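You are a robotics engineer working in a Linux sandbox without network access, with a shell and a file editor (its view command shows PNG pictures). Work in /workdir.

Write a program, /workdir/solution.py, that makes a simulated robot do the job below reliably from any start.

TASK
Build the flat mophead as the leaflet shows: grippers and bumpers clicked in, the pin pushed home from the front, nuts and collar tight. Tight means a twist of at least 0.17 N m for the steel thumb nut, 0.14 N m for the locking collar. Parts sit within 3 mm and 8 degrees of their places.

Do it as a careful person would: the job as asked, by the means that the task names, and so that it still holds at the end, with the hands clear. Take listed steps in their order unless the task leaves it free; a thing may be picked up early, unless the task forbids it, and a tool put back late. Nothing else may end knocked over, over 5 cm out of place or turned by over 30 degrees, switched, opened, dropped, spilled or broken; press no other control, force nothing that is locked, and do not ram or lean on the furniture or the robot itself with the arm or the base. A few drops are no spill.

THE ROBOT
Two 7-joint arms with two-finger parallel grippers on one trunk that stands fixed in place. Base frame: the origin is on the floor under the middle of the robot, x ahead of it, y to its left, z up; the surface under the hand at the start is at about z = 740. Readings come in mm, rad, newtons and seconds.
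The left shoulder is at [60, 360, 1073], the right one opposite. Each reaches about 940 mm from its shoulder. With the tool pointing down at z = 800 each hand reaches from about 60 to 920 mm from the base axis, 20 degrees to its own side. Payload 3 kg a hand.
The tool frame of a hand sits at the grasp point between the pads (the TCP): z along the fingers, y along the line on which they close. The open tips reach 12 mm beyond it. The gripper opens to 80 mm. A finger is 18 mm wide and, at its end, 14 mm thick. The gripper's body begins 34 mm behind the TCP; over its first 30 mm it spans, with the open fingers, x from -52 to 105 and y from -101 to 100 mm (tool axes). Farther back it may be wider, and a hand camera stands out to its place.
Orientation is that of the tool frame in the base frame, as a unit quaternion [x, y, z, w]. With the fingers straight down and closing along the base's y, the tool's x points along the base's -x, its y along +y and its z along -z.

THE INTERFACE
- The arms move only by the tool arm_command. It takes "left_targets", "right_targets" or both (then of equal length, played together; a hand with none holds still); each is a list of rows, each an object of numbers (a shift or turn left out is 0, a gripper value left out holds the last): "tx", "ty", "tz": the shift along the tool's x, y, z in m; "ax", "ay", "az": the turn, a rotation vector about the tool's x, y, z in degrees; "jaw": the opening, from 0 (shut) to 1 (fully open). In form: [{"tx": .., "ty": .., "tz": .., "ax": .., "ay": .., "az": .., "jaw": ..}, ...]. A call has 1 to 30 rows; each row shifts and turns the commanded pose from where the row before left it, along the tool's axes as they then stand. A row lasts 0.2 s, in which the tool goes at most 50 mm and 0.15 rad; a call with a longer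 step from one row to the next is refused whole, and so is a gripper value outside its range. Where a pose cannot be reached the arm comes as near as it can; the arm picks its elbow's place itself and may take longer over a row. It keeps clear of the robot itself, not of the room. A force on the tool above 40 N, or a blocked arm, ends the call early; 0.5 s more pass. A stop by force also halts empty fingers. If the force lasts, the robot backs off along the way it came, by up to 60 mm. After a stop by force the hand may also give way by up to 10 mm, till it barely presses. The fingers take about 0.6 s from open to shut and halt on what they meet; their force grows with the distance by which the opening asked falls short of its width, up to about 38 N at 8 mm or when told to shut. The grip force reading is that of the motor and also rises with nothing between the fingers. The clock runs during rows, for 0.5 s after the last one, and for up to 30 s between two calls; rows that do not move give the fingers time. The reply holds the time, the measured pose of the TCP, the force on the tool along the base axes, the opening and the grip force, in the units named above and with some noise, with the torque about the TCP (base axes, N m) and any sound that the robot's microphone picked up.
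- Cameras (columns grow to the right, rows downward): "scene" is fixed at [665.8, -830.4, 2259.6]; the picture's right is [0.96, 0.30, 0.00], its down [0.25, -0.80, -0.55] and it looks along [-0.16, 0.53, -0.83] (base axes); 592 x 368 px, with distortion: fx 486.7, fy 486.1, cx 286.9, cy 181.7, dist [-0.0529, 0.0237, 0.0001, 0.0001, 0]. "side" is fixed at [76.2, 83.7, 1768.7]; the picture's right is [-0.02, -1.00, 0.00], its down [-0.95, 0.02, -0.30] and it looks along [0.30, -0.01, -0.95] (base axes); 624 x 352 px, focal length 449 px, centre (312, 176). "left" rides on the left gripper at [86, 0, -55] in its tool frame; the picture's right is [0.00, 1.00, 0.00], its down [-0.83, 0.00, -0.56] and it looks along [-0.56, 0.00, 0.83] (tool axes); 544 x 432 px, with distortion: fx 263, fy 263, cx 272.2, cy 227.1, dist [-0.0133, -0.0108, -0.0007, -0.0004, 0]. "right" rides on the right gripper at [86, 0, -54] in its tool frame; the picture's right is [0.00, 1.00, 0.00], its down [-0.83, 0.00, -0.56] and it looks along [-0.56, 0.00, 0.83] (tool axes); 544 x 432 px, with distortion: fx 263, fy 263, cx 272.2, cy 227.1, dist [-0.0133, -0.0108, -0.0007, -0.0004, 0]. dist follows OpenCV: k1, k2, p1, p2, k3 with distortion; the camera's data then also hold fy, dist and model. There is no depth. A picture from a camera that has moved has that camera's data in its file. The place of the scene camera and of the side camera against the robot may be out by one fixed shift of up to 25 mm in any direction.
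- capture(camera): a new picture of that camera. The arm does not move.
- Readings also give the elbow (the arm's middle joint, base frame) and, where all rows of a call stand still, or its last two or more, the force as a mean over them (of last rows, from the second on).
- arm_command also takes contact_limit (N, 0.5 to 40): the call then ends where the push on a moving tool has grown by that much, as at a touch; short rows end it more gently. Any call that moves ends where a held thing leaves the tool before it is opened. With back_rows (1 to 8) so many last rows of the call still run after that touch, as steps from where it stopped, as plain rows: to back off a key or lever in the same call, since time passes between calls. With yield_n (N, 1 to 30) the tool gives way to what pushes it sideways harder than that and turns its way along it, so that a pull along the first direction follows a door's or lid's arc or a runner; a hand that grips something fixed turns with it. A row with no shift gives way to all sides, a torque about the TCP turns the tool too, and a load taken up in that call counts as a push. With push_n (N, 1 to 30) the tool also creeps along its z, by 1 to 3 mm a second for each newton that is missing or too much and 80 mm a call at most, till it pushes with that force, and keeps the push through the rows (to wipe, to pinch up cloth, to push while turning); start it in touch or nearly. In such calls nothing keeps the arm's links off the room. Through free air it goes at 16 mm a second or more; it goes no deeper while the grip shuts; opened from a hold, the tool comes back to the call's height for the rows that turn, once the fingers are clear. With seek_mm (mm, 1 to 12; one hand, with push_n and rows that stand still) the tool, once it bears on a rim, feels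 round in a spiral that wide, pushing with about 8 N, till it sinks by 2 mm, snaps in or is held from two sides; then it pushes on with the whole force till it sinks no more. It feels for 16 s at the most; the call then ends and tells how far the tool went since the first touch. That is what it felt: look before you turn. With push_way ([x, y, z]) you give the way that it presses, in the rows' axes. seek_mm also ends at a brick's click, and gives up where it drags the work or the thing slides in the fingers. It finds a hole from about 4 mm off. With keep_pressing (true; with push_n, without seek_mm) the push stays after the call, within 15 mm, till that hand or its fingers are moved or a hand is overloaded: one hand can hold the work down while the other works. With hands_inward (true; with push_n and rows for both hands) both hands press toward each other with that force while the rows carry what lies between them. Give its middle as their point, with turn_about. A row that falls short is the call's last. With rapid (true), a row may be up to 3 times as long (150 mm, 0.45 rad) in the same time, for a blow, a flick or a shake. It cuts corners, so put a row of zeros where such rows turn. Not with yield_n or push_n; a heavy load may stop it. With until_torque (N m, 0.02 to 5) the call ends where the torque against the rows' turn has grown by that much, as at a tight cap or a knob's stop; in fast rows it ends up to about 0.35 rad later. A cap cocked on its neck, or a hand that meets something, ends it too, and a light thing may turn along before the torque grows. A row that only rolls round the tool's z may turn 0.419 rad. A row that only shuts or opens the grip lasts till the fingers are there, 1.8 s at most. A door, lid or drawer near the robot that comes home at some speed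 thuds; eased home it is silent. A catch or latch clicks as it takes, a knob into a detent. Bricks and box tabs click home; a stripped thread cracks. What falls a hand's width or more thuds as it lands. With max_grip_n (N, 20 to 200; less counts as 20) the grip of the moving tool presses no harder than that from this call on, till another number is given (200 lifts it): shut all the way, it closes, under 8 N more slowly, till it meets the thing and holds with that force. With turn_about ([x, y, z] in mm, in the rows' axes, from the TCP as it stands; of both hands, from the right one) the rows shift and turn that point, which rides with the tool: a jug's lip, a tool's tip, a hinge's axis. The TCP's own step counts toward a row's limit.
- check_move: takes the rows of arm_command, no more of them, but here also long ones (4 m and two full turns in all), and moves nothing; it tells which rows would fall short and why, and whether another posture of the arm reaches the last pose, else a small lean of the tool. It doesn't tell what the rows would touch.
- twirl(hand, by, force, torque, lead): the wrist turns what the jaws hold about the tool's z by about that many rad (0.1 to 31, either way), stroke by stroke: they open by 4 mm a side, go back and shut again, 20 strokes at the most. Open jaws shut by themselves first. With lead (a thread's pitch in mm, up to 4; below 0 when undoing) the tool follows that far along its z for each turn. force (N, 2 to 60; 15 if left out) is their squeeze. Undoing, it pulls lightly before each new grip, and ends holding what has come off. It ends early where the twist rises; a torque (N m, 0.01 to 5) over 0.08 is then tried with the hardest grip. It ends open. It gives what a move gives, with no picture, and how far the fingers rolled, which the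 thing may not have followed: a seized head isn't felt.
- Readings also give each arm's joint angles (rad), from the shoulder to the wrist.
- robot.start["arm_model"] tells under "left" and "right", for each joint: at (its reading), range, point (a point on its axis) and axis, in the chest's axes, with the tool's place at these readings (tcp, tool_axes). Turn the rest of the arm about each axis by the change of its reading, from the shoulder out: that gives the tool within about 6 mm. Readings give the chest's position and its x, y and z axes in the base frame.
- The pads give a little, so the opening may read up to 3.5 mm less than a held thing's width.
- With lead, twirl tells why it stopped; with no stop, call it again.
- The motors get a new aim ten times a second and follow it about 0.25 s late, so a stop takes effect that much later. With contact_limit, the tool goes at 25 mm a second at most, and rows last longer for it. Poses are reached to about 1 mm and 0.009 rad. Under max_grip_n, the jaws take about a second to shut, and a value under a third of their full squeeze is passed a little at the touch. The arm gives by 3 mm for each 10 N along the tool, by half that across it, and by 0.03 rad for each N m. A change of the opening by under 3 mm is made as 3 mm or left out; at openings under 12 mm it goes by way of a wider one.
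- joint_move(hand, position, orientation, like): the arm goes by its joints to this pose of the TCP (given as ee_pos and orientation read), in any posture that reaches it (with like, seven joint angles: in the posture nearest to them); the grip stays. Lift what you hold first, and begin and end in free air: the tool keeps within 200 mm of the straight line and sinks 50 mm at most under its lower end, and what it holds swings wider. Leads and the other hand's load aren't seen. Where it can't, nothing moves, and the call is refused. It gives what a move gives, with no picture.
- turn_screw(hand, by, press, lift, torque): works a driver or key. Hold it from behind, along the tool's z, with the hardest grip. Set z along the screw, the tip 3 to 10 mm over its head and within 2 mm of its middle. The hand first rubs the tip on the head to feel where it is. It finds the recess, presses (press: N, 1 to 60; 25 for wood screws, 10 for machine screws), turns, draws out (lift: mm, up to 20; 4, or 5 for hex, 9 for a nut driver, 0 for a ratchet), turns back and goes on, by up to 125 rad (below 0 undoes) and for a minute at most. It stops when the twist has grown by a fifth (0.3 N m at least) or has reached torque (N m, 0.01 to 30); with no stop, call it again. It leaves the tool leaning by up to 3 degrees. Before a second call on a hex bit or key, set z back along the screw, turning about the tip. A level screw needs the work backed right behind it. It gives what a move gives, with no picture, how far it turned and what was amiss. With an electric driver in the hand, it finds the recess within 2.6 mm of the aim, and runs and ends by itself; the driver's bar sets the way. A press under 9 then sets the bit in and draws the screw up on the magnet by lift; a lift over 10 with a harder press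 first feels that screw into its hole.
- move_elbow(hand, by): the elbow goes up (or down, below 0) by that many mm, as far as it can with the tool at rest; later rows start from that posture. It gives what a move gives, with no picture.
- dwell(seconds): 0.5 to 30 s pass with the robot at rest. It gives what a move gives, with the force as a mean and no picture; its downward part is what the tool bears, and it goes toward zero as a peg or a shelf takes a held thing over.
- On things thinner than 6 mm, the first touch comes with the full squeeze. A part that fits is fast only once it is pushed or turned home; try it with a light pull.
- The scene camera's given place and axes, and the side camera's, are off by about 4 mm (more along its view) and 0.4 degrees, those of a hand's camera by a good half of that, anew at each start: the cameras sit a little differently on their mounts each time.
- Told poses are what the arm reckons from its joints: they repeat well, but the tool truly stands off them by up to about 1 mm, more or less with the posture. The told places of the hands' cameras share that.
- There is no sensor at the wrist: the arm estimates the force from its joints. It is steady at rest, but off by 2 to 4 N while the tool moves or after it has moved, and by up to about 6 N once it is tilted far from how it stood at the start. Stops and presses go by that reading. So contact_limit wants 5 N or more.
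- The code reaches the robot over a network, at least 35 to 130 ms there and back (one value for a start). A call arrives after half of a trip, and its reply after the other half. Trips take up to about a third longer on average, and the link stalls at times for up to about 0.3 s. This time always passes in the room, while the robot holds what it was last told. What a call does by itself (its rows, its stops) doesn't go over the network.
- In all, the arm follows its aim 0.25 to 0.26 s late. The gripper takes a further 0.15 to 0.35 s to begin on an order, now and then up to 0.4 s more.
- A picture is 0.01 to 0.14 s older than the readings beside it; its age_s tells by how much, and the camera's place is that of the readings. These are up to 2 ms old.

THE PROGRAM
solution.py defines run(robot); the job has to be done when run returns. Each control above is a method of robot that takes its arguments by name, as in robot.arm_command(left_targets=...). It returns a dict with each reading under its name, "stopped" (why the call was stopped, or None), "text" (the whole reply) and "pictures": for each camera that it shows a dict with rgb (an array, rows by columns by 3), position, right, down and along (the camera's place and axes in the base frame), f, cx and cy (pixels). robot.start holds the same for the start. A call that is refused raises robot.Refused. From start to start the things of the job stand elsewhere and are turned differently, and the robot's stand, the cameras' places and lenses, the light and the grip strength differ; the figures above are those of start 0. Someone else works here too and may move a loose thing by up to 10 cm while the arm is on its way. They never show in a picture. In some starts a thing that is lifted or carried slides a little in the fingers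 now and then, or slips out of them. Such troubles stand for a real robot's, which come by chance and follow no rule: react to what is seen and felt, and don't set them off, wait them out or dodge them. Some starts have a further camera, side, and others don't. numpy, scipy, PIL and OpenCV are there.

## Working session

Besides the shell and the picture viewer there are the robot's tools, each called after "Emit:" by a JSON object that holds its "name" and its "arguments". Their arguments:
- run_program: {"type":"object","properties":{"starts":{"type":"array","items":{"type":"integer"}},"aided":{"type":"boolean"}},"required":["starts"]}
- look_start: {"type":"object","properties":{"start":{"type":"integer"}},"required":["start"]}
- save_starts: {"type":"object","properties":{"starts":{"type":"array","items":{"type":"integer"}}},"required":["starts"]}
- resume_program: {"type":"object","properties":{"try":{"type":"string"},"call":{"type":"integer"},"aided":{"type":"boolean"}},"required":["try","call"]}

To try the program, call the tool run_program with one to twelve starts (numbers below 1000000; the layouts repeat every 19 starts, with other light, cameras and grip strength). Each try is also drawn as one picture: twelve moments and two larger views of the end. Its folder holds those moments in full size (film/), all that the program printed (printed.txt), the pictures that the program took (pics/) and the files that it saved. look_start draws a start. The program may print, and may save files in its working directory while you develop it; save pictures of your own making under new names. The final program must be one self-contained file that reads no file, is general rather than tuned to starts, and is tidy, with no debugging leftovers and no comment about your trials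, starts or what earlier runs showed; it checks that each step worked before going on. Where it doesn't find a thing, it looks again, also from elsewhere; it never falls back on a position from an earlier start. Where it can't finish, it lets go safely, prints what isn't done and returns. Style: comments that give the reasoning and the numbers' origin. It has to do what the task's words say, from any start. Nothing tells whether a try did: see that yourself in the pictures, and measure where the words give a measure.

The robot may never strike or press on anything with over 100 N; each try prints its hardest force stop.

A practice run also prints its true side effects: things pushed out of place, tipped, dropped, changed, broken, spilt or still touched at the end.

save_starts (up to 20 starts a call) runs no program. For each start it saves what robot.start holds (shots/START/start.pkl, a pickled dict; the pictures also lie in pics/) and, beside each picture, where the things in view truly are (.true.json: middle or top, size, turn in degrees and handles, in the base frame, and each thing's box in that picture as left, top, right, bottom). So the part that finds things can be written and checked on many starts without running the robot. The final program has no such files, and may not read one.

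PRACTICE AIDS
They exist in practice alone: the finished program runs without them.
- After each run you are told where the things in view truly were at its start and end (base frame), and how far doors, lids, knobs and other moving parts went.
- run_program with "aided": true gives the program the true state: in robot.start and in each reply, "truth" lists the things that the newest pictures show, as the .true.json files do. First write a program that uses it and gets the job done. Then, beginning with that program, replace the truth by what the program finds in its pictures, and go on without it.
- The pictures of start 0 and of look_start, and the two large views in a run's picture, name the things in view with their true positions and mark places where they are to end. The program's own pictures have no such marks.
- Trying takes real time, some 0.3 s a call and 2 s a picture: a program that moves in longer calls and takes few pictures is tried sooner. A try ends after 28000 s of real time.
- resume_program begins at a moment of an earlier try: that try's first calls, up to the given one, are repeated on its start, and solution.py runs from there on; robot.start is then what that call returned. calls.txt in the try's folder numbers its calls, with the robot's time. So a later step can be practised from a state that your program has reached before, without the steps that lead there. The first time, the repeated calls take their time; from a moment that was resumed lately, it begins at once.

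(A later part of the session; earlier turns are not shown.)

View /workdir/pics/m1.png

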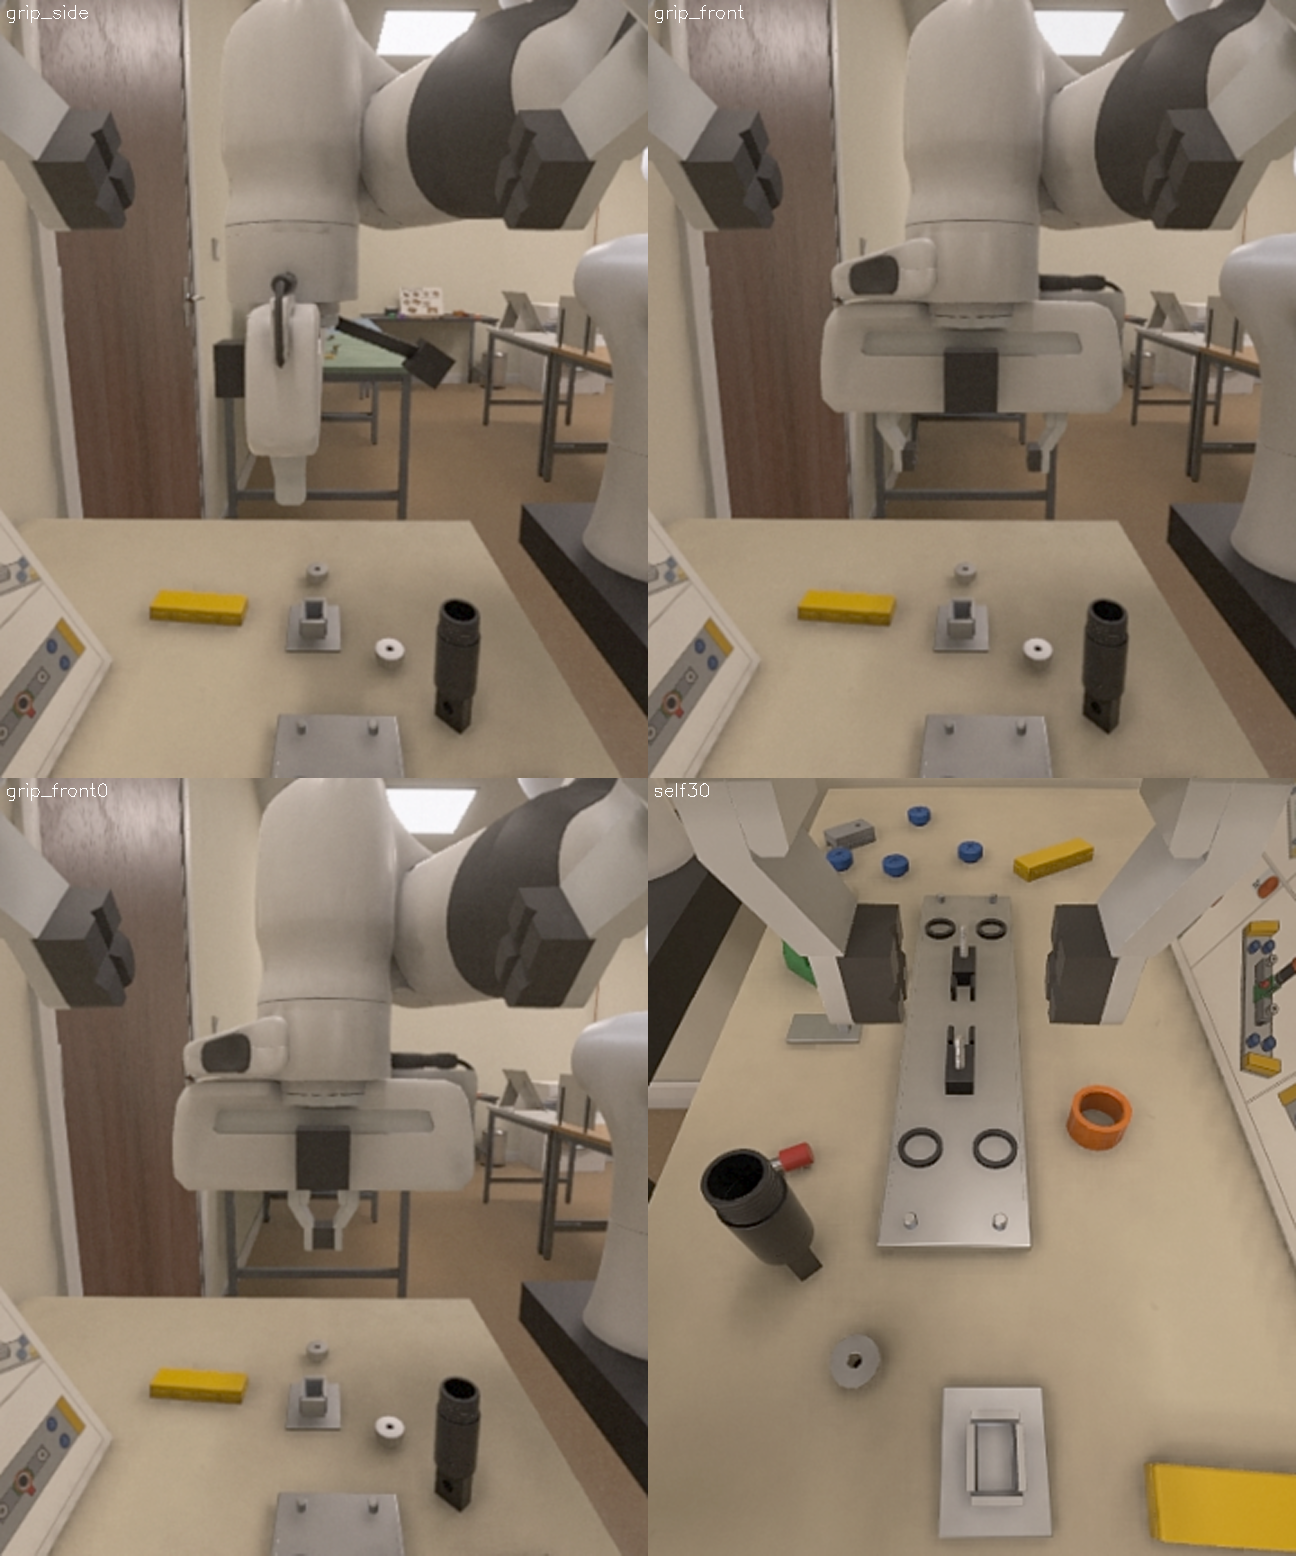

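```bash
cd /workdir
python3 - <<'EOF'
import cv2,numpy as np,pickle
ims=[]
for i in range(1,13):
    d=pickle.load(open(f'/workdir/shots/{i}/start.pkl','rb'))
    im=d['pictures']['right']['rgb'][:,:,::-1]
    ims.append(cv2.rotate(im[:290,60:500].copy(),cv2.ROTATE_180))
    p=d['pictures']['right']; R=np.array([p['right'],p['down'],p['along']])
    from scipy.spatial.transform import Rotation as Rot
    T=Rot.from_quat(d['right_orientation']).as_matrix()
    print(i,p['f'],p['cx'],p['cy'],p['dist'],(T.T@(p['position']-d['right_ee_pos'])).round(1),(R@T)[2].round(3))
cv2.imwrite('/workdir/pics/m1.png',np.vstack([np.hstack(ims[r*4:r*4+4]) for r in range(3)]))
EOF
```

```text
1 263.0 272.2 227.1 [-0.0133 -0.0108 -0.0007 -0.0004  0.    ] [ 85.1   0.5 -53.8] [-0.563 -0.001  0.827]
2 263.0 272.2 227.1 [-0.0133 -0.0108 -0.0007 -0.0004  0.    ] [ 86.2  -0.3 -54.2] [-0.561  0.001  0.828]
3 263.0 272.2 227.1 [-0.0133 -0.0108 -0.0007 -0.0004  0.    ] [ 86.3   0.8 -54.2] [-0.563 -0.     0.826]
4 263.0 272.2 227.1 [-0.0133 -0.0108 -0.0007 -0.0004  0.    ] [ 85.4   0.5 -54.5] [-0.562  0.     0.827]
5 263.0 272.2 227.1 [-0.0133 -0.0108 -0.0007 -0.0004  0.    ] [ 85.9  -0.6 -54.1] [-0.563  0.001  0.826]
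6 263.0 272.2 227.1 [-0.0133 -0.0108 -0.0007 -0.0004  0.    ] [ 85.8  -0.5 -54.2] [-0.563  0.     0.826]
7 263.0 272.2 227.1 [-0.0133 -0.0108 -0.0007 -0.0004  0.    ] [ 85.2   0.9 -54.1] [-0.562 -0.     0.827]
8 263.0 272.2 227.1 [-0.0133 -0.0108 -0.0007 -0.0004  0.    ] [ 85.    0.1 -54.2] [-0.562 -0.002  0.827]
9 263.0 272.2 227.1 [-0.0133 -0.0108 -0.0007 -0.0004  0.    ] [ 86.2   0.1 -54.1] [-0.562 -0.002  0.827]
10 263.0 272.2 227.1 [-0.0133 -0.0108 -0.0007 -0.0004  0.    ] [ 86.1  -0.6 -54. ] [-0.563 -0.001  0.827]
11 263.0 272.2 227.1 [-0.0133 -0.0108 -0.0007 -0.0004  0.    ] [ 84.8   0.3 -54. ] [-0.563 -0.     0.826]
12 263.0 272.2 227.1 [-0.0133 -0.0108 -0.0007 -0.0004  0.    ] [ 86.5   0.2 -54. ] [-0.563  0.001  0.826]
```

View /workdir/pics/m1.png

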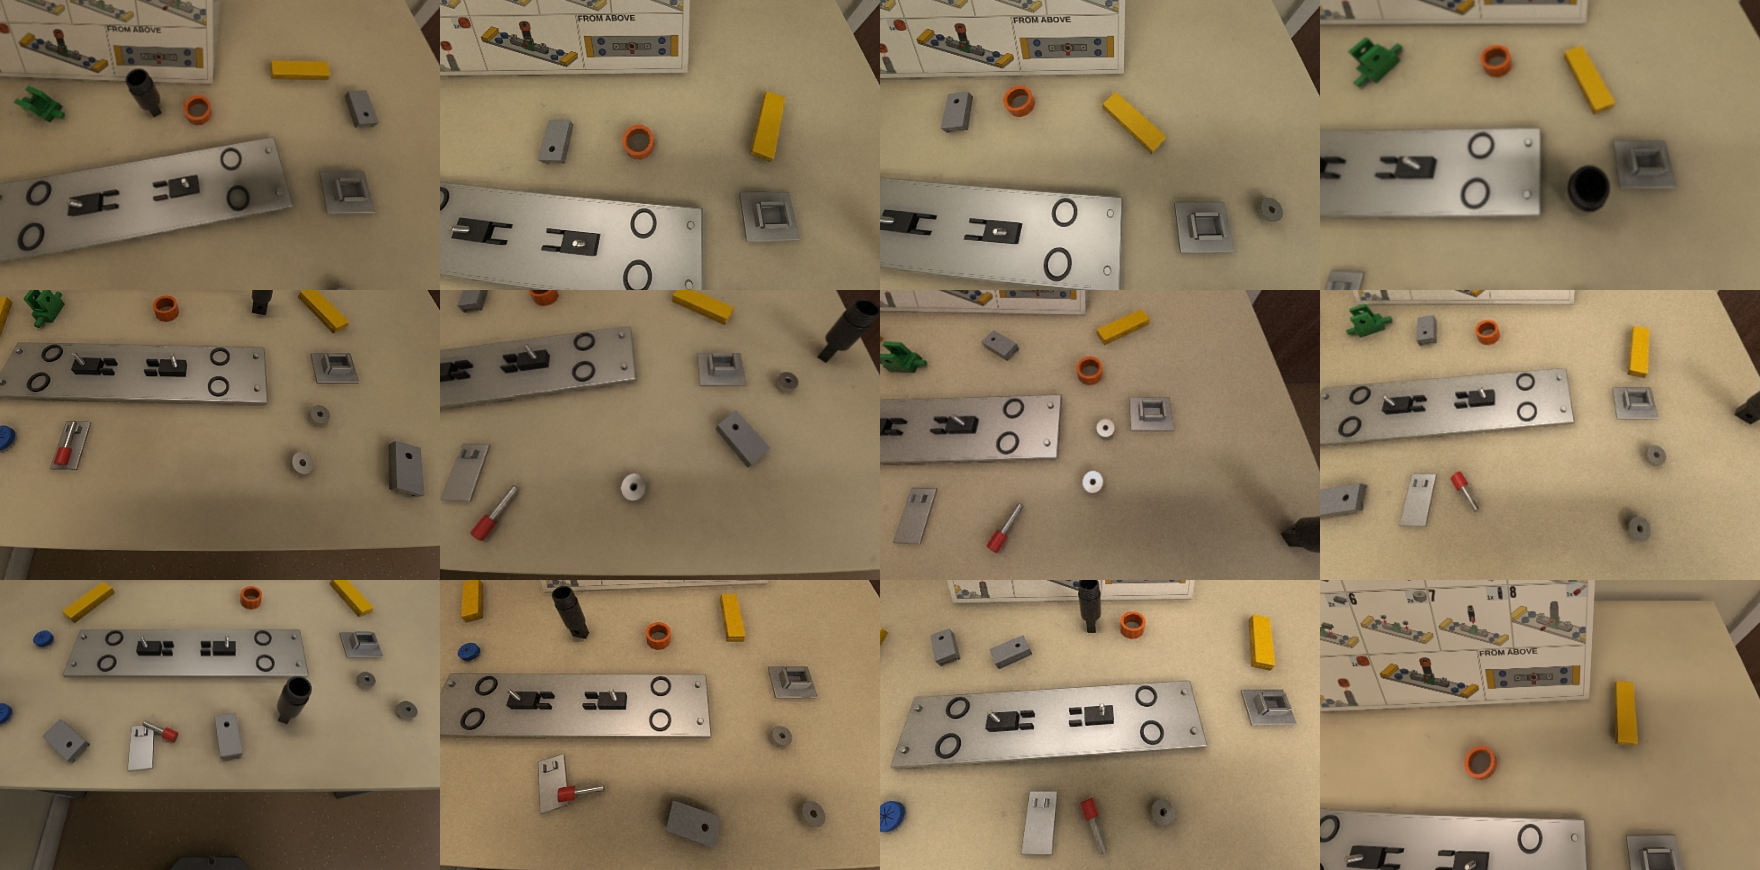

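```bash
cd /workdir; python3 - <<'EOF'
import pickle,glob,numpy as np
from scipy.spatial.transform import Rotation as Rot
for f in sorted(glob.glob('runs/003_start0/*.pkl')):
    p=pickle.load(open(f,'rb')); d=p['read']
    h=min(['left','right'],key=lambda h:np.linalg.norm(p['position']-d[h+'_ee_pos']))
    R=np.array([p['right'],p['down'],p['along']]); T=Rot.from_quat(d[h+'_orientation']).as_matrix()
    print(f[16:],h,(T.T@(p['position']-d[h+'_ee_pos'])).round(1),(R@T)[2].round(3),(R@T)[0].round(3), p['age_s'])
import importlib
for m in ['torch','numba','sklearn','skimage','mujoco','matplotlib']:
    print(m, importlib.util.find_spec(m) is not None)
EOF
which gcc g++
```

```text
bumper.pkl right [ 86.5   0.4 -53.8] [-0.561 -0.001  0.828] [-0.002  1.     0.   ] 0.052
clamp_a.pkl left [ 85.9   0.3 -55. ] [-0.562  0.     0.827] [-0.001  1.    -0.001] 0.035
clamp_top.pkl left [ 85.7  -0.  -55.2] [-0.562 -0.001  0.827] [-0.002  1.     0.001] 0.032
collar.pkl right [ 86.3   0.6 -53.6] [-0.563 -0.001  0.827] [-0.002  1.    -0.   ] 0.04
cradle_front.pkl right [ 86.8   0.8 -53.8] [-0.562 -0.002  0.827] [-0.002  1.     0.001] 0.033
cradle_side.pkl right [ 86.9   0.1 -53.5] [-0.563 -0.     0.826] [-0.  1.  0.] 0.043
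cradle_top.pkl right [ 86.3   0.5 -53.3] [-0.563 -0.001  0.827] [-0.002  1.     0.   ] 0.022
end_front.pkl right [ 86.3   0.5 -53.5] [-0.561 -0.001  0.828] [-0.002  1.     0.   ] 0.022
end_top.pkl right [ 85.9   0.6 -53.7] [-0.561  0.001  0.828] [-0.001  1.    -0.002] 0.048
fork_a.pkl left [ 85.3   0.3 -54.8] [-0.563 -0.001  0.827] [-0.002  1.    -0.   ] 0.042
fork_b.pkl left [ 85.7  -0.  -55.3] [-0.561 -0.002  0.828] [-0.001  1.     0.002] 0.049
fork_top.pkl left [ 85.9   0.5 -55.2] [-0.563 -0.002  0.827] [-0.003  1.     0.001] 0.049
frame_top.pkl right [ 86.2   0.6 -53.3] [-0.562  0.001  0.827] [-0.001  1.    -0.001] 0.042
gripper.pkl left [ 85.7   0.4 -55. ] [-0.563 -0.001  0.827] [-0.     1.     0.001] 0.049
nut.pkl right [ 86.4   0.8 -53.6] [-0.563 -0.001  0.827] [-0.002  1.    -0.001] 0.042
pin.pkl right [ 85.9   0.6 -53.6] [-0.562 -0.001  0.827] [-0.003  1.    -0.001] 0.024
rest.pkl right [ 86.6   0.7 -53.8] [-0.562 -0.003  0.827] [-0.002  1.     0.001] 0.044
rest_top.pkl right [ 86.3   0.4 -53.8] [-0.562 -0.     0.827] [-0.002  1.    -0.001] 0.033
socket_a.pkl right [ 86.4   0.6 -53.7] [-0.561 -0.001  0.828] [-0.002  1.    -0.   ] 0.049
socket_b.pkl right [ 86.3   0.5 -53.6] [-0.562 -0.001  0.827] [-0.001  1.     0.001] 0.021
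socket_top.pkl right [ 86.2   0.8 -53.8] [-0.562 -0.002  0.827] [-0.001  1.     0.001] 0.03
stand.pkl right [ 86.4   0.4 -53.5] [-0.563 -0.001  0.827] [-0.001  1.     0.001] 0.035
stand_top.pkl right [ 86.3   0.9 -53.7] [-0.562 -0.001  0.827] [-0.001  1.     0.   ] 0.048
torch False
numba False
sklearn False
skimage False
mujoco True
matplotlib Falsewhich: no gcc in (/usr/local/sbin:/usr/local/bin:/usr/sbin:/usr/bin:/sbin:/bin)
which: no g++ in (/usr/local/sbin:/usr/local/bin:/usr/sbin:/usr/bin:/sbin:/bin)
```

```bash
cd /workdir; cat > dev/base1.py <<'EOF'
import numpy as np, cv2, pickle, json
from scipy.spatial.transform import Rotation as Rot

def rot(axis, deg):
    return Rot.from_euler(axis, deg, degrees=True).as_matrix()
def tool_axes(yaw, tilt=0.0):
    return rot('z', yaw) @ rot('y', -tilt) @ np.diag([-1.0, 1.0, -1.0])
def wrap(a, period=360.0):
    return (a + period / 2) % period - period / 2

class Hand:
    def __init__(s, bot, name):
        s.bot, s.name = bot, name
        s.side = 1 if name == 'left' else -1
        s.shoulder = np.array([60., 360 * s.side, 1073])
    def get(s, k): return s.bot.last[s.name + '_' + k]
    @property
    def pos(s): return np.array(s.get('ee_pos'), float)
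    @property
    def R(s): return Rot.from_quat(s.get('orientation')).as_matrix()
    def mid_yaw(s, p):
        d = np.asarray(p) - s.shoulder
        return np.degrees(np.arctan2(d[1], d[0])) - 45 * s.side
    def angles(s):
        R = s.R
        yaw = np.degrees(np.arctan2(-R[0, 1], R[1, 1])); m = s.mid_yaw(s.pos)
        yaw = m + wrap(yaw - m)
        z = rot('z', -yaw) @ R[:, 2]
        return yaw, np.degrees(np.arctan2(z[0], -z[2]))
    def rows(s, way, step=45.0):
        p0, R = s.pos, s.R; y0, t0 = s.angles(); out = []; q = p0
        for w in way:
            p1 = np.array(w[0], float); y1 = w[1] if len(w) > 1 and w[1] is not None else y0; t1 = w[2] if len(w) > 2 else (0 if len(w) > 1 else t0)
            n = int(max(1, np.ceil(np.linalg.norm(p1 - p0) / step), np.ceil(np.hypot(y1 - y0, t1 - t0) / 7.5)))
            for i in range(1, n + 1):
                f = i / n; p = p0 + (p1 - p0) * f; Rn = tool_axes(y0 + (y1 - y0) * f, t0 + (t1 - t0) * f)
                t = R.T @ (p - q) / 1000; a = np.degrees(Rot.from_matrix(R.T @ Rn).as_rotvec())
                out.append(dict(zip(('tx', 'ty', 'tz', 'ax', 'ay', 'az'), map(float, [*t, *a])))); q, R = p, Rn
            p0, y0, t0 = p1, y1, t1
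        return out
    def cmd(s, rows, **kw):
        while rows:
            rep = s.bot.call('arm_command', **{s.name + '_targets': rows[:30]}, **kw); rows = rows[30:]
            if rep['stopped']: print('   STOPPED', rep['stopped']); break
        return rep
    def go(s, *way, step=45.0, still=0, jaw=None, quiet=False, **kw):
        rows = s.rows(way, step) + [{'tx': 0.0} for _ in range(still)]
        if jaw is not None: rows[0]['jaw'] = jaw / 80.0
        rep = s.cmd(rows, **kw)
        err = s.pos - way[-1][0]
        if not quiet or np.abs(err).max() > 2:
            print(s.name, 'go', np.round(way[-1][0], 1), 'err', err.round(2), 'ang', np.round(s.angles(), 1), 'F', s.get('ft_force'), 'q', np.round(s.get('joint angles'), 1).tolist(), 't', rep['time_s'])
        return rep
    def jaw(s, mm, **kw):
        rep = s.cmd([{'jaw': mm / 80.0}], **kw)
        print(s.name, 'jaw', mm, '->', s.get('grip_width'), s.get('gripper_force'))
        return rep
    def shot(s, name=None):
        rep = s.bot.call('capture', camera=s.name)
        pic = dict(rep['pictures'][s.name]); pic['hand'] = s.name; pic['tcp'] = s.pos; pic['tool'] = s.R; pic['width'] = s.get('grip_width')
        pic['truth'] = rep.get('truth'); pic['joints'] = s.get('joint angles')
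        if name: pickle.dump(pic, open(name + '.pkl', 'wb'))
        return pic

class Bot:
    def __init__(s, robot):
        s.r = robot; s.last = robot.start
        s.left, s.right = Hand(s, 'left'), Hand(s, 'right')
    def call(s, name, **kw):
        rep = getattr(s.r, name)(**kw)
        if 'left_ee_pos' in rep: s.last = rep
        return rep
def extra(rep):
    skip = ('left_', 'right_', 'chest', 'time_s', 'left joints', 'right joints')
    return ' | '.join(l for l in rep['text'].split('\n') if not l.startswith(skip))
EOF
cat dev/base1.py > solution.py; cat >> solution.py <<'EOF'

def run(robot):
    b = Bot(robot); L, R = b.left, b.right
    T = {}
    for t in robot.start['truth']: T.setdefault(t['name'], []).append(t)
    def orbit(h, c, yaws, name, z=850, back=0, tilt=0):
        for y in yaws:
            p = np.array([c[0], c[1], z]) + rot('z', y) @ [back, 0, 0]
            h.go((p, y, tilt), still=2, quiet=True); h.shot(f'{name}_{h.name[0]}{y}_{z}_{tilt}')
    F = np.array(T['bare mop frame'][0]['centre'])
    for h, other, yaws in ((R, L, (-40, 20, 90, 150)), (L, R, (40, -20, -90, -150))):
        other.go(([420, other.side * 450, 1000], 0), quiet=True)
        h.go(([F[0], F[1], 950], 0), quiet=True)
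        orbit(h, F, yaws, 'frame', 900, -30)
        orbit(h, F, yaws[::-1], 'frame', 820, 0)
        for v in (-125, 125):
            h.go((h.pos + [0, 0, 40],), ([F[0], F[1] + v, 870],), quiet=True)
            orbit(h, F + [0, v, 0], (0, -90 * h.side), f'end{v}', 860, 0)
        h.go(([F[0], F[1], 900], 0), quiet=True)
        orbit(h, F, (0,), 'frame', 900, 90, -25)
        orbit(h, F, (0,), 'frame', 850, -90, 25)
        h.go(([F[0], F[1], 950], 0), quiet=True)
EOF
```

```text
(no output)
```

Emit:
{"name": "run_program", "arguments": {"starts": [8], "aided": true}}

```text
start 8: the program ran to its end; ended at 103 s after 68 calls; force stops 0; side effects: none; picture: runs/006_start8/film.png
truly, at the start (base frame, mm): bare mop frame middle [615.0, 56.0, 766.0], turned -85.0 degrees; saddle clamp middle [488.0, 155.0, 748.0], turned -80.0 degrees; saddle clamp middle [755.0, 115.0, 748.0], turned -167.0 degrees; swivel fork middle [766.0, 222.0, 762.0], turned 116.0 degrees; pole socket middle [599.0, -389.0, 788.0], turned -129.0 degrees; pivot pin middle [499.0, 1.0, 747.0], turned 129.0 degrees; cloth gripper middle [535.0, 380.0, 747.0], turned 81.0 degrees; cloth gripper middle [473.0, 353.0, 747.0], turned 80.0 degrees; cloth gripper middle [739.0, 408.0, 747.0], turned -18.0 degrees; cloth gripper middle [568.0, 284.0, 747.0], turned 64.0 degrees; end bumper middle [758.0, 351.0, 748.0], turned -79.0 degrees; steel thumb nut middle [462.0, -204.0, 747.0], turned 55.0 degrees; end bumper middle [712.0, -253.0, 748.0], turned -104.0 degrees; steel thumb nut middle [542.0, -241.0, 747.0], turned -119.0 degrees; locking collar middle [747.0, 5.0, 751.0], turned 76.0 degrees; socket stand middle [620.0, -230.0, 751.0], turned -90.0 degrees
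truly, at the end (base frame, mm): bare mop frame middle [615.0, 56.0, 766.0], turned -85.0 degrees; saddle clamp middle [488.0, 155.0, 748.0], turned -80.0 degrees; saddle clamp middle [755.0, 115.0, 748.0], turned -167.0 degrees; swivel fork middle [766.0, 222.0, 762.0], turned 116.0 degrees; pole socket middle [599.0, -389.0, 788.0], turned -129.0 degrees; pivot pin middle [499.0, 1.0, 747.0], turned 129.0 degrees; cloth gripper middle [473.0, 353.0, 747.0], turned 80.0 degrees; cloth gripper middle [739.0, 408.0, 747.0], turned -18.0 degrees; cloth gripper middle [568.0, 284.0, 747.0], turned 64.0 degrees; end bumper middle [758.0, 351.0, 748.0], turned -79.0 degrees; steel thumb nut middle [462.0, -204.0, 747.0], turned 55.0 degrees; end bumper middle [712.0, -253.0, 748.0], turned -104.0 degrees; steel thumb nut middle [542.0, -241.0, 747.0], turned -119.0 degrees; locking collar middle [747.0, 5.0, 751.0], turned 76.0 degrees; pin rest middle [492.0, 60.0, 747.0], turned -90.0 degrees; leaflet middle [919.0, 60.0, 873.0], turned -90.0 degrees
right go [705.  56. 900.] err [-24.6  -0.7  -0.5] ang [  0.1 -18.5] F [1.3, -0.8, 1.1] q [0.5, 1.3, 0.1, 0.4, 0.1, 1.7, 0.6] t 46.1
right go [ 420 -450 1000] err [ 2.1 -0.1 -1.2] ang [-0.1 -0. ] F [0.9, -3.7, 0.5] q [0.1, -0.5, -0.4, 2.7, -0.2, 0.9, -0.1] t 54.4
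```

```bash
cd /workdir; cat > dev/vis.py <<'EOF'
import numpy as np, cv2
from scipy.spatial.transform import Rotation as Rot

def rot(axis, deg):
    return Rot.from_euler(axis, deg, degrees=True).as_matrix()


class Pose:
    """A rigid placement: x_outer = R @ x_inner + p."""

    def __init__(self, p=(0, 0, 0), R=None):
        self.p = np.array(p, float)
        self.R = np.eye(3) if R is None else np.array(R, float)

    def __matmul__(self, other):
        return Pose(self.R @ other.p + self.p, self.R @ other.R)

    def __call__(self, points):
        return np.asarray(points, float) @ self.R.T + self.p

    @property
    def inv(self):
        return Pose(-self.R.T @ self.p, self.R.T)

    @property
    def yaw(self):
        return np.degrees(np.arctan2(self.R[1, 0], self.R[0, 0]))

    def nudged(self, d):
        """Shifted by d[:3] mm and turned about its own origin by d[3:] degrees, in outer axes."""
        return Pose(self.p + d[:3], cv2.Rodrigues(np.radians(d[3:6]))[0] @ self.R)


def flat(x, y, z, yaw=0.0):
    return Pose((x, y, z), rot('z', yaw))


class Box:
    def __init__(self, x, y, z, tone, edges=True):
        self.lo, self.hi = np.sort(np.array([x, y, z], float), axis=1).T
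        self.tone, self.edges = tone, edges

    def enter(self, eye, rays, grow=0.0):
        """How far along each ray it enters the solid (inf for a miss)."""
        rays = np.where(np.abs(rays) < 1e-9, 1e-9, rays)
        a, b = (self.lo - grow - eye) / rays, (self.hi + grow - eye) / rays
        near, far = np.minimum(a, b).max(1), np.maximum(a, b).min(1)
        return np.where((near < far) & (far > 0), near, np.inf)

    def outline(self, eye, step, counts=None):
        points, tangents = [], []
        for k in range(3):
            i, j = (k + 1) % 3, (k + 2) % 3
            n = max(1, int(round((self.hi[k] - self.lo[k]) / step))) if counts is None else next(counts)
            for a in (self.lo, self.hi):
                for b in (self.lo, self.hi):
                    p = np.empty((n, 3))
                    p[:, i], p[:, j] = a[i], b[j]
                    p[:, k] = self.lo[k] + (np.arange(n) + 0.5) / n * (self.hi[k] - self.lo[k])
                    points.append(p)
                    tangents.append(np.tile(np.eye(3)[k], (n, 1)))
        return np.vstack(points), np.vstack(tangents)

    def counts(self, step):
        return [max(1, int(round(d / step))) for d in self.hi - self.lo]


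class Round:
    """A cylinder along one of the part's axes, with a bore if it is a tube."""

    def __init__(self, axis, at, radius, span, tone, bore=0.0, edges=True):
        self.k = 'xyz'.index(axis)
        self.ij = [i for i in range(3) if i != self.k]
        self.at, self.radius, self.span = np.array(at, float), radius, np.sort(span)
        self.tone, self.bore, self.edges = tone, bore, edges

    def _within(self, eye, rays, radius):
        e, d = eye[self.ij] - self.at, rays[:, self.ij]
        a, b = (d * d).sum(1) + 1e-12, d @ e
        disc = b * b - a * (e @ e - radius * radius)
        root = np.sqrt(np.maximum(disc, 0))
        return (-b - root) / a, (-b + root) / a

    def enter(self, eye, rays, grow=0.0):
        d = np.where(np.abs(rays[:, self.k]) < 1e-9, 1e-9, rays[:, self.k])
        a, b = (self.span[0] - grow - eye[self.k]) / d, (self.span[1] + grow - eye[self.k]) / d
        near, far = self._within(eye, rays, self.radius + grow)
        near, far = np.maximum(near, np.minimum(a, b)), np.minimum(far, np.maximum(a, b))
        if self.bore:
            first, last = self._within(eye, rays, self.bore - grow)
            near = np.where((first < near) & (near < last), last, near)
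        return np.where((near < far) & (far > 0), near, np.inf)

    def _lift(self, plane, along):
        p = np.empty((len(plane), 3))
        p[:, self.ij], p[:, self.k] = plane, along
        return p

    def counts(self, step):
        return [max(10, int(2 * np.pi * r / step)) for r in (self.radius, self.bore) if r] + [max(1, int(round(np.ptp(self.span) / step)))]

    def outline(self, eye, step, counts=None):
        counts = iter(self.counts(step)) if counts is None else counts
        points, tangents = [], []
        for r in (self.radius, self.bore):
            if r:
                n = next(counts)
                a = (np.arange(n) + 0.5) * 2 * np.pi / n
                c = np.c_[np.cos(a), np.sin(a)]
                for end in self.span:
                    points.append(self._lift(self.at + r * c, end))
                    tangents.append(self._lift(c[:, ::-1] * [-1, 1], 0))
        e = eye[self.ij] - self.at
        half = np.arccos(min(1.0, self.radius / (np.hypot(*e) + 1e-9)))
        n = next(counts)
        along = self.span[0] + (np.arange(n) + 0.5) / n * np.ptp(self.span)
        for a in np.arctan2(e[1], e[0]) + np.array([-half, half]):
            points.append(self._lift(np.tile(self.at + self.radius * np.array([np.cos(a), np.sin(a)]), (n, 1)), along))
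            tangents.append(self._lift(np.zeros((n, 2)), 1))
        return np.vstack(points), np.vstack(tangents)


class Hole(Round):
    """A small bore, of which only the mouths are drawn."""

    def enter(self, eye, rays, grow=0.0):
        return np.full(len(rays), np.inf)

    def outline(self, eye, step, counts=None):
        n, m = self.counts(step) if counts is None else (next(counts), next(counts))
        points, tangents = super().outline(eye, step, iter((n, m)))
        return points[:2 * n], tangents[:2 * n]


class View:
    """One picture with its camera's pose."""

    def __init__(self, pic, fix=None):
        self.rgb = np.asarray(pic['rgb'])
        self.told = Pose(pic['position'], Rot.from_matrix(np.array([pic['right'], pic['down'], pic['along']]).T).as_matrix())
        self.cam = self.told if fix is None else self.told @ fix
        self.f = np.array([pic['f'], pic.get('fy', pic['f'])], float)
        self.centre = np.array([pic['cx'], pic['cy']], float)
        self.dist = np.array(pic.get('dist', np.zeros(5)), float)
        self.size = np.array(self.rgb.shape[1::-1])
        self.blockers = []
        self._maps = {}

    def project(self, points, cam=None):
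        q = (cam or self.cam).inv(points)
        x, y = np.moveaxis(q[..., :2] / np.maximum(q[..., 2:], 1e-3), -1, 0)
        k1, k2, p1, p2, k3 = self.dist
        r2 = x * x + y * y
        s2 = np.minimum(r2, 2.5)
        g = 1 + s2 * (k1 + s2 * (k2 + s2 * k3))
        return np.stack([x * g + 2 * p1 * x * y + p2 * (r2 + 2 * x * x), y * g + p1 * (r2 + 2 * y * y) + 2 * p2 * x * y], -1) * self.f + self.centre

    def rays(self, pixels):
        n = (np.asarray(pixels, float).reshape(-1, 1, 2) - self.centre) / self.f
        n = cv2.undistortPoints(n, np.eye(3), self.dist).reshape(-1, 2)
        return np.c_[n, np.ones(len(n))] @ self.cam.R.T

    def at_height(self, pixels, z):
        d = self.rays(pixels)
        return self.cam.p + d * ((z - self.cam.p[2]) / d[:, 2:])

    def inside(self, pixels, margin=4):
        return ((pixels > margin) & (pixels < self.size - 1 - margin)).all(-1)

    def map(self, name):
        if name not in self._maps:
            if name == 'lab':
                m = cv2.GaussianBlur(cv2.cvtColor(self.rgb.astype(np.float32) / 255, cv2.COLOR_RGB2Lab), (0, 0), 0.6)
            else:
                r, g, b = cv2.split(cv2.GaussianBlur(self.rgb.astype(np.float32), (0, 0), 0.7))
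                s = r + g + b + 20
                m = {'black': lambda: -0.35 * np.log(s), 'blue': lambda: (b - r) / s, 'yellow': lambda: (g - b) / s,
                     'green': lambda: (g - r) / s * 1.3, 'red': lambda: (r - g) / s, 'hole': lambda: -0.6 * np.log(s)}[name]()
            self._maps[name] = m
        return self._maps[name]

    def sample(self, name, pixels):
        p = np.asarray(pixels, np.float32)
        return cv2.remap(self.map(name), p[..., 0], p[..., 1], cv2.INTER_LINEAR, borderMode=cv2.BORDER_REPLICATE)


def first_hit(solids, eye, rays, grow=0.0):
    depth = np.array([s.enter(eye, rays, grow) for s in solids])
    return depth.min(0), depth.argmin(0)


class Edges:
    """The edges of a posed shape that a view should show."""

    def __init__(self, view, shape, pose, step=2.0, blockers=(), inner=False):
        self.view = view
        eye = pose.inv(view.cam.p)
        drawn = [s for s in shape if s.edges]
        parts = [s.outline(eye, step) for s in drawn]
        points, tangents = np.vstack([p for p, _ in parts]), np.vstack([t for _, t in parts])
        tones = np.concatenate([[s.tone] * len(p) for s, (p, _) in zip(drawn, parts)])
        pixels = view.project(pose(points))
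        keep = view.inside(pixels) & (first_hit(shape, eye, points - eye, -0.06)[0] > 1)
        for solids, where, grow in (*view.blockers, *blockers):
            e = where.inv(view.cam.p)
            keep &= first_hit(solids, e, where.inv(pose(points)) - e, grow)[0] > 1
        along = view.project(pose(points + tangents * 0.5)) - pixels
        length = np.linalg.norm(along, axis=1)
        keep &= length > 0.1 * view.f[0] / np.linalg.norm(points - eye, axis=1)
        index = np.flatnonzero(keep)
        points, tangents, tones, pixels = points[keep], tangents[keep], tones[keep], pixels[keep]
        normal = (along[keep] / length[keep, None])[:, ::-1] * [1, -1]
        side = np.zeros(len(points))
        if len(points):
            names = np.array([s.tone for s in shape])
            for sign in (1, -1):
                depth, which = first_hit(shape, eye, view.rays(pixels + sign * 0.7 * normal) @ pose.R)
                side += sign * (np.isfinite(depth) & (names[which] == tones))
        hole = tones == 'hole'
        keep = (side != 0) | (tones == 'grey') | hole | inner
        side[(tones == 'grey') | hole] = 0
        self.index, self.points, self.tangents, self.tones = index[keep], points[keep], tangents[keep], tones[keep]
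        self.side, self.normal, self.pixels = side[keep], normal[keep], pixels[keep]

    def match(self, pixels, reach):
        """Finds the picture's edge near each point, along its normal."""
        s = np.arange(-reach - 2, reach + 2.01, 0.5)
        grid = pixels[:, None] + s[None, :, None] * self.normal[:, None]
        lab = self.view.sample('lab', grid)
        strength = np.linalg.norm(lab[:, 5:-3] - lab[:, 3:-5], axis=2)
        for tone in set(self.tones[self.side != 0]):
            rows = (self.tones == tone) & (self.side != 0)
            level = self.view.sample(tone, grid[rows])
            strength[rows] *= np.clip((level[:, 8:] - level[:, :-8]) * self.side[rows, None] / 0.08, 0, 1)
        s = s[4:-4]
        peak = np.zeros_like(strength)
        mid = strength[:, 1:-1]
        peak[:, 1:-1] = np.where((mid >= strength[:, :-2]) & (mid > strength[:, 2:]), mid, 0)
        best = (np.sqrt(peak) * np.exp(-0.5 * (s / reach) ** 2 * 1.5)).argmax(1).clip(1, len(s) - 2)
        n = np.arange(len(best))
        a, b, c = strength[n, best - 1], strength[n, best], strength[n, best + 1]
        offset = s[best] + 0.5 * np.clip(0.5 * (a - c) / np.minimum(a - 2 * b + c, -1e-6), -0.5, 0.5)
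        self.found = pixels + offset[:, None] * self.normal
        self.weight = np.clip((peak[n, best] - 1.0) / 4.0, 0, 1)
        return offset
EOF
cat > dev/ba.py <<'EOF'
import sys,glob,pickle,numpy as np,cv2
sys.path.insert(0,'/workdir/dev')
from vis import *
from scipy.optimize import least_squares
def fingers(w):
    return [b for s in (1,-1) for b in (Box((-9,9),(s*(w/2-1),s*(w/2+14)),(-11,12),'f'),Box((-11,11),(s*(w/2+4),s*(w/2+28)),(-45,-6),'f'))]
def load(f,fix=None):
    p=pickle.load(open(f,'rb')); v=View(p,fix); v.hand=p['hand']; v.name=f.split('/')[-1][:-4]; v.tool=Pose(p['tcp'],p['tool']); v.pic=p
    v.blockers=[(fingers(p['width']),v.tool,3.5)]
    return v
def overlay(v,es,scale=3,pad=12,maxw=None):
    px=np.vstack([e.pixels for e in es]); lo=np.maximum(px.min(0)-pad,0).astype(int); hi=np.minimum(px.max(0)+pad,v.size).astype(int)
    if maxw: scale=maxw/max(hi-lo)
    im=(255*(v.rgb[lo[1]:hi[1],lo[0]:hi[0],::-1]/255.)**0.7).astype(np.uint8)
    im=cv2.resize(im,None,fx=scale,fy=scale,interpolation=cv2.INTER_CUBIC)
    for e in es:
        for p,w in zip(e.pixels,getattr(e,'good',np.ones(len(e.pixels)))):
            q=(p-lo+0.5)*scale-0.5; cv2.circle(im,tuple((q*4).round().astype(int)),4,(0,255,0) if w>0.3 else (0,0,255),-1,cv2.LINE_AA,2)
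    im=cv2.rotate(im,cv2.ROTATE_180)
    if maxw:
        o=np.zeros((maxw+2,maxw+2,3),np.uint8); o[:im.shape[0],:im.shape[1]]=im; im=o
    cv2.putText(im,getattr(v,'name',''),(3,12),0,0.4,(255,255,255),1)
    return im
def tile(ims,cols,out):
    ims=list(ims)
    while len(ims)%cols: ims.append(ims[0]*0)
    cv2.imwrite(out,np.vstack([np.hstack(ims[i:i+cols]) for i in range(0,len(ims),cols)]))
def adjust(views,make,dims,free,pose,fix,posesig=(5,5,5,3,3,3),fixsig=(3,3,3,.3,.3,.3),viewsig=(.5,.5,.5,.05,.05,.05),reaches=(8,5,3,2,2),step=2.5,inner=False,pc=(0,0),verbose=True):
    """bundle adjustment: dims, pose, camera fixes, per view wobble"""
    hands=sorted(fix); nf=len(free)
    x=np.zeros(nf+6+6*len(hands)+6*len(views))
    sig=np.r_[np.full(nf,5.),posesig,np.tile(fixsig,len(hands)),np.tile(viewsig,len(views))]+1e-6
    def unpack(x):
        d=dict(dims); d.update({k:dims[k]+x[i] for i,k in enumerate(free)})
        P=pose.nudged(x[nf:nf+6]); F={h:fix[h].nudged(x[nf+6+6*i:nf+12+6*i]) for i,h in enumerate(hands)}
        o=nf+6+6*len(hands)
        return d,P,F,[(v.told@F[v.hand]).nudged(x[o+6*i:o+6*i+6]) for i,v in enumerate(views)]
    for reach in reaches:
        d,P,F,cams=unpack(x); shape=make(d); es=[]
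        counts=[c for s in shape if s.edges for c in s.counts(step)]
        for v,c in zip(views,cams):
            v.cam=c; e=Edges(v,shape,P,step,inner=inner); e.match(e.pixels,reach); e.eye=P.inv(c.p); es.append(e)
        def pts(d,e):
            it=iter(counts); return np.vstack([s.outline(e.eye,step,it)[0] for s in make(d) if s.edges])[e.index]
        for e in es:
            e.D=np.stack([pts({**d,k:d[k]+.01},e)-e.points for k in free],-1)/.01 if nf else np.zeros((len(e.points),3,0))
        x0=x.copy()
        def res(x,which=None):
            _,P,F,cams=unpack(x)
            return [((v.project(P(e.points+e.D@(x-x0)[:nf]),c)-e.found)*e.normal).sum(1) if which is None or which==i else None for i,(v,c,e) in enumerate(zip(views,cams,es))]
        r0=res(x); off=np.r_[0,np.cumsum([len(r) for r in r0])]; r0=np.concatenate(r0); J=np.zeros((len(r0),len(x))); o=nf+6+6*len(hands)
        for k in range(len(x)):
            y=x.copy(); y[k]+=.01
            if k<o: J[:,k]=(np.concatenate(res(y))-r0)/.01
            else: i=(k-o)//6; J[off[i]:off[i+1],k]=(res(y,i)[i]-r0[off[i]:off[i+1]])/.01
        w0=np.concatenate([e.weight for e in es]); dx=np.zeros(len(x))
        for it in range(8):
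            r=r0+J@dx; w=w0/(1+(r/(reach/5))**2)**(1 if reach>2 else 2)/0.8**2
            H=J.T@(J*w[:,None])+np.diag(1/sig**2)
            dx=-np.linalg.solve(H,J.T@(w*r0)+x/sig**2)
        x=x+dx; r=r0+J@dx
        for i,e in enumerate(es): e.good=(np.abs(r[off[i]:off[i+1]])<0.7)*e.weight
    d,P,F,cams=unpack(x); sd=np.sqrt(np.diag(np.linalg.inv(H)))
    for v,c in zip(views,cams): v.cam=c
    if verbose:
        print('median |r|',np.median(np.abs(r[w0>.5])).round(3),'inliers',(np.abs(r[w0>.5])<.7).mean().round(2))
        print({k:(round(float(d[k]),2),round(float(sd[i]),2)) for i,k in enumerate(free)})
        print('pose',P.p.round(2),Rot.from_matrix(P.R).as_euler('zyx',degrees=True).round(2),sd[nf:nf+6].round(2))
        for i,h in enumerate(hands): print('fix',h,F[h].p.round(2),np.degrees(Rot.from_matrix(F[h].R).as_rotvec()).round(2),sd[nf+6+6*i:nf+12+6*i].round(2))
    return d,P,F,es,x[o:].reshape(-1,6)
EOF
cat > dev/t1.py <<'EOF'
from ba import *
def make(d):
    S=[Box((-d['L'],d['L']),(-d['W'],d['W']),(0,d['T']),'grey')]
    T=d['T']
    for s in (1,-1):
        S.append(Box((s*d['b0'],s*d['b1']),(-d['bw'],d['bw']),(T,T+d['bh']),'black'))
        S.append(Round('z',(s*d['su'],0),d['sr'],(T+d['bh'],d['st']),'grey'))
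        for t in (1,-1):
            S.append(Round('z',(s*d['ru'],t*d['rv']),d['ro'],(T,T+d['rh']),'black',bore=d['ri']))
            S.append(Box((s*d['c0'],s*d['c1']),(t*d['cv0'],t*d['cv1']),(T,T+d['ch']),'black'))
            S.append(Round('z',(s*d['pu'],t*d['pv']),d['pr'],(T,T+d['ph']),'grey'))
    return S
dims=dict(L=190,W=45,T=8,b0=43,b1=80,bw=10,bh=13,su=68,sr=3.5,st=51,ru=125,rv=24,ro=15,ri=11,rh=3,c0=23,c1=40,cv0=5.5,cv1=9.5,ch=13,pu=177,pv=28,pr=4,ph=7)
if __name__=='__main__':
    views=[load(f) for f in sorted(glob.glob('/workdir/runs/006_start8/*.pkl')) if '-25' not in f or 'r0' not in f]
    d,P,F,es,wob=adjust(views,make,dims,list(dims),flat(615,56,740,-85),{'left':Pose(),'right':Pose()},reaches=(12,8,5,4,3,2,2))
    for v,w in zip(views,wob): print(v.name,w.round(2))
    pickle.dump((d,P,F),open('/workdir/dev/f8.pkl','wb'))
    cv2.imwrite('/workdir/pics/m1.png',np.vstack([cv2.resize(overlay(views[i],[es[i]],3),(1500,620)) for i in (4,10)]))
EOF
cd dev; time python3 t1.py
```

```text
median |r| 0.244 inliers 0.84
{'L': (188.21, 0.24), 'W': (43.84, 0.06), 'T': (8.27, 0.07), 'b0': (42.17, 0.06), 'b1': (77.69, 0.1), 'bw': (9.8, 0.02), 'bh': (13.77, 0.06), 'su': (63.94, 0.09), 'sr': (2.99, 0.02), 'st': (47.85, 0.13), 'ru': (123.88, 0.16), 'rv': (23.96, 0.03), 'ro': (14.36, 0.02), 'ri': (10.66, 0.02), 'rh': (3.95, 0.04), 'c0': (22.64, 0.04), 'c1': (37.82, 0.06), 'cv0': (5.59, 0.03), 'cv1': (9.92, 0.03), 'ch': (13.88, 0.08), 'pu': (175.72, 0.23), 'pv': (25.96, 0.05), 'pr': (4.09, 0.03), 'ph': (6.7, 0.08)}
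pose [615.28  55.51 742.78] [-8.462e+01 -2.000e-02 -5.000e-02] [0.12 0.12 0.68 0.02 0.03 0.06]
fix left [ 0.01  1.09 -0.36] [-0.26  0.09  0.15] [0.18 0.41 0.65 0.03 0.04 0.05]
fix right [-0.55  0.94 -5.38] [-0.14  0.08 -0.07] [0.2  0.43 0.64 0.03 0.04 0.05]
end-125_l-90_860_0 [ 0.39  0.04 -0.14  0.01 -0.01  0.02]
end-125_l0_860_0 [ 0.28 -0.27  0.11  0.01 -0.01 -0.02]
end-125_r0_860_0 [-0.2   0.01  0.    0.02  0.01 -0.01]
end-125_r90_860_0 [-0.32  0.25  0.06 -0.    0.01  0.03]
end125_l-90_860_0 [ 0.45 -0.09 -0.3   0.04 -0.    0.01]
end125_l0_860_0 [ 0.25 -0.27  0.05 -0.02 -0.   -0.  ]
end125_r0_860_0 [-0.3  -0.03 -0.12 -0.01  0.02  0.  ]
end125_r90_860_0 [-0.29  0.06 -0.15  0.    0.01  0.01]
frame_l-150_820_0 [ 0.86  0.16 -0.1   0.01 -0.    0.  ]
frame_l-150_900_0 [ 0.48  0.22 -0.01 -0.02 -0.02  0.03]
frame_l-20_820_0 [ 0.15 -0.22  0.19 -0.01 -0.03  0.01]
frame_l-20_900_0 [ 0.41  0.03 -0.2  -0.01  0.   -0.03]
frame_l-90_820_0 [ 0.46 -0.26 -0.22 -0.02 -0.    0.  ]
frame_l-90_900_0 [ 0.33  0.03  0.14  0.01 -0.03  0.02]
frame_l0_850_25 [ 0.03 -0.06 -0.01 -0.01 -0.02 -0.  ]
frame_l0_900_-25 [ 0.11 -0.22  0.25 -0.01  0.   -0.03]
frame_l40_820_0 [ 0.35 -0.63  0.32 -0.02 -0.02 -0.02]
frame_l40_900_0 [ 0.35 -0.31 -0.05 -0.01  0.   -0.01]
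frame_r-40_820_0 [-0.58 -0.15  0.17 -0.02  0.01 -0.02]
frame_r-40_900_0 [-0.49  0.07  0.09  0.02  0.03 -0.01]
frame_r0_850_25 [-0.43 -0.18 -0.04  0.   -0.01 -0.03]
frame_r150_820_0 [-0.49  0.49  0.12  0.03  0.03  0.03]
frame_r150_900_0 [-0.45  0.61  0.25  0.02  0.02  0.02]
frame_r20_820_0 [-0.48  0.06  0.06  0.   -0.01 -0.03]
frame_r20_900_0 [-0.36 -0.07 -0.13  0.01  0.03 -0.03]
frame_r90_820_0 [-0.22  0.54 -0.27  0.02 -0.    0.02]
frame_r90_900_0 [-0.3   0.19 -0.1  -0.01 -0.    0.02]
real	0m11.359s
user	0m13.068s
sys	0m0.440s
```

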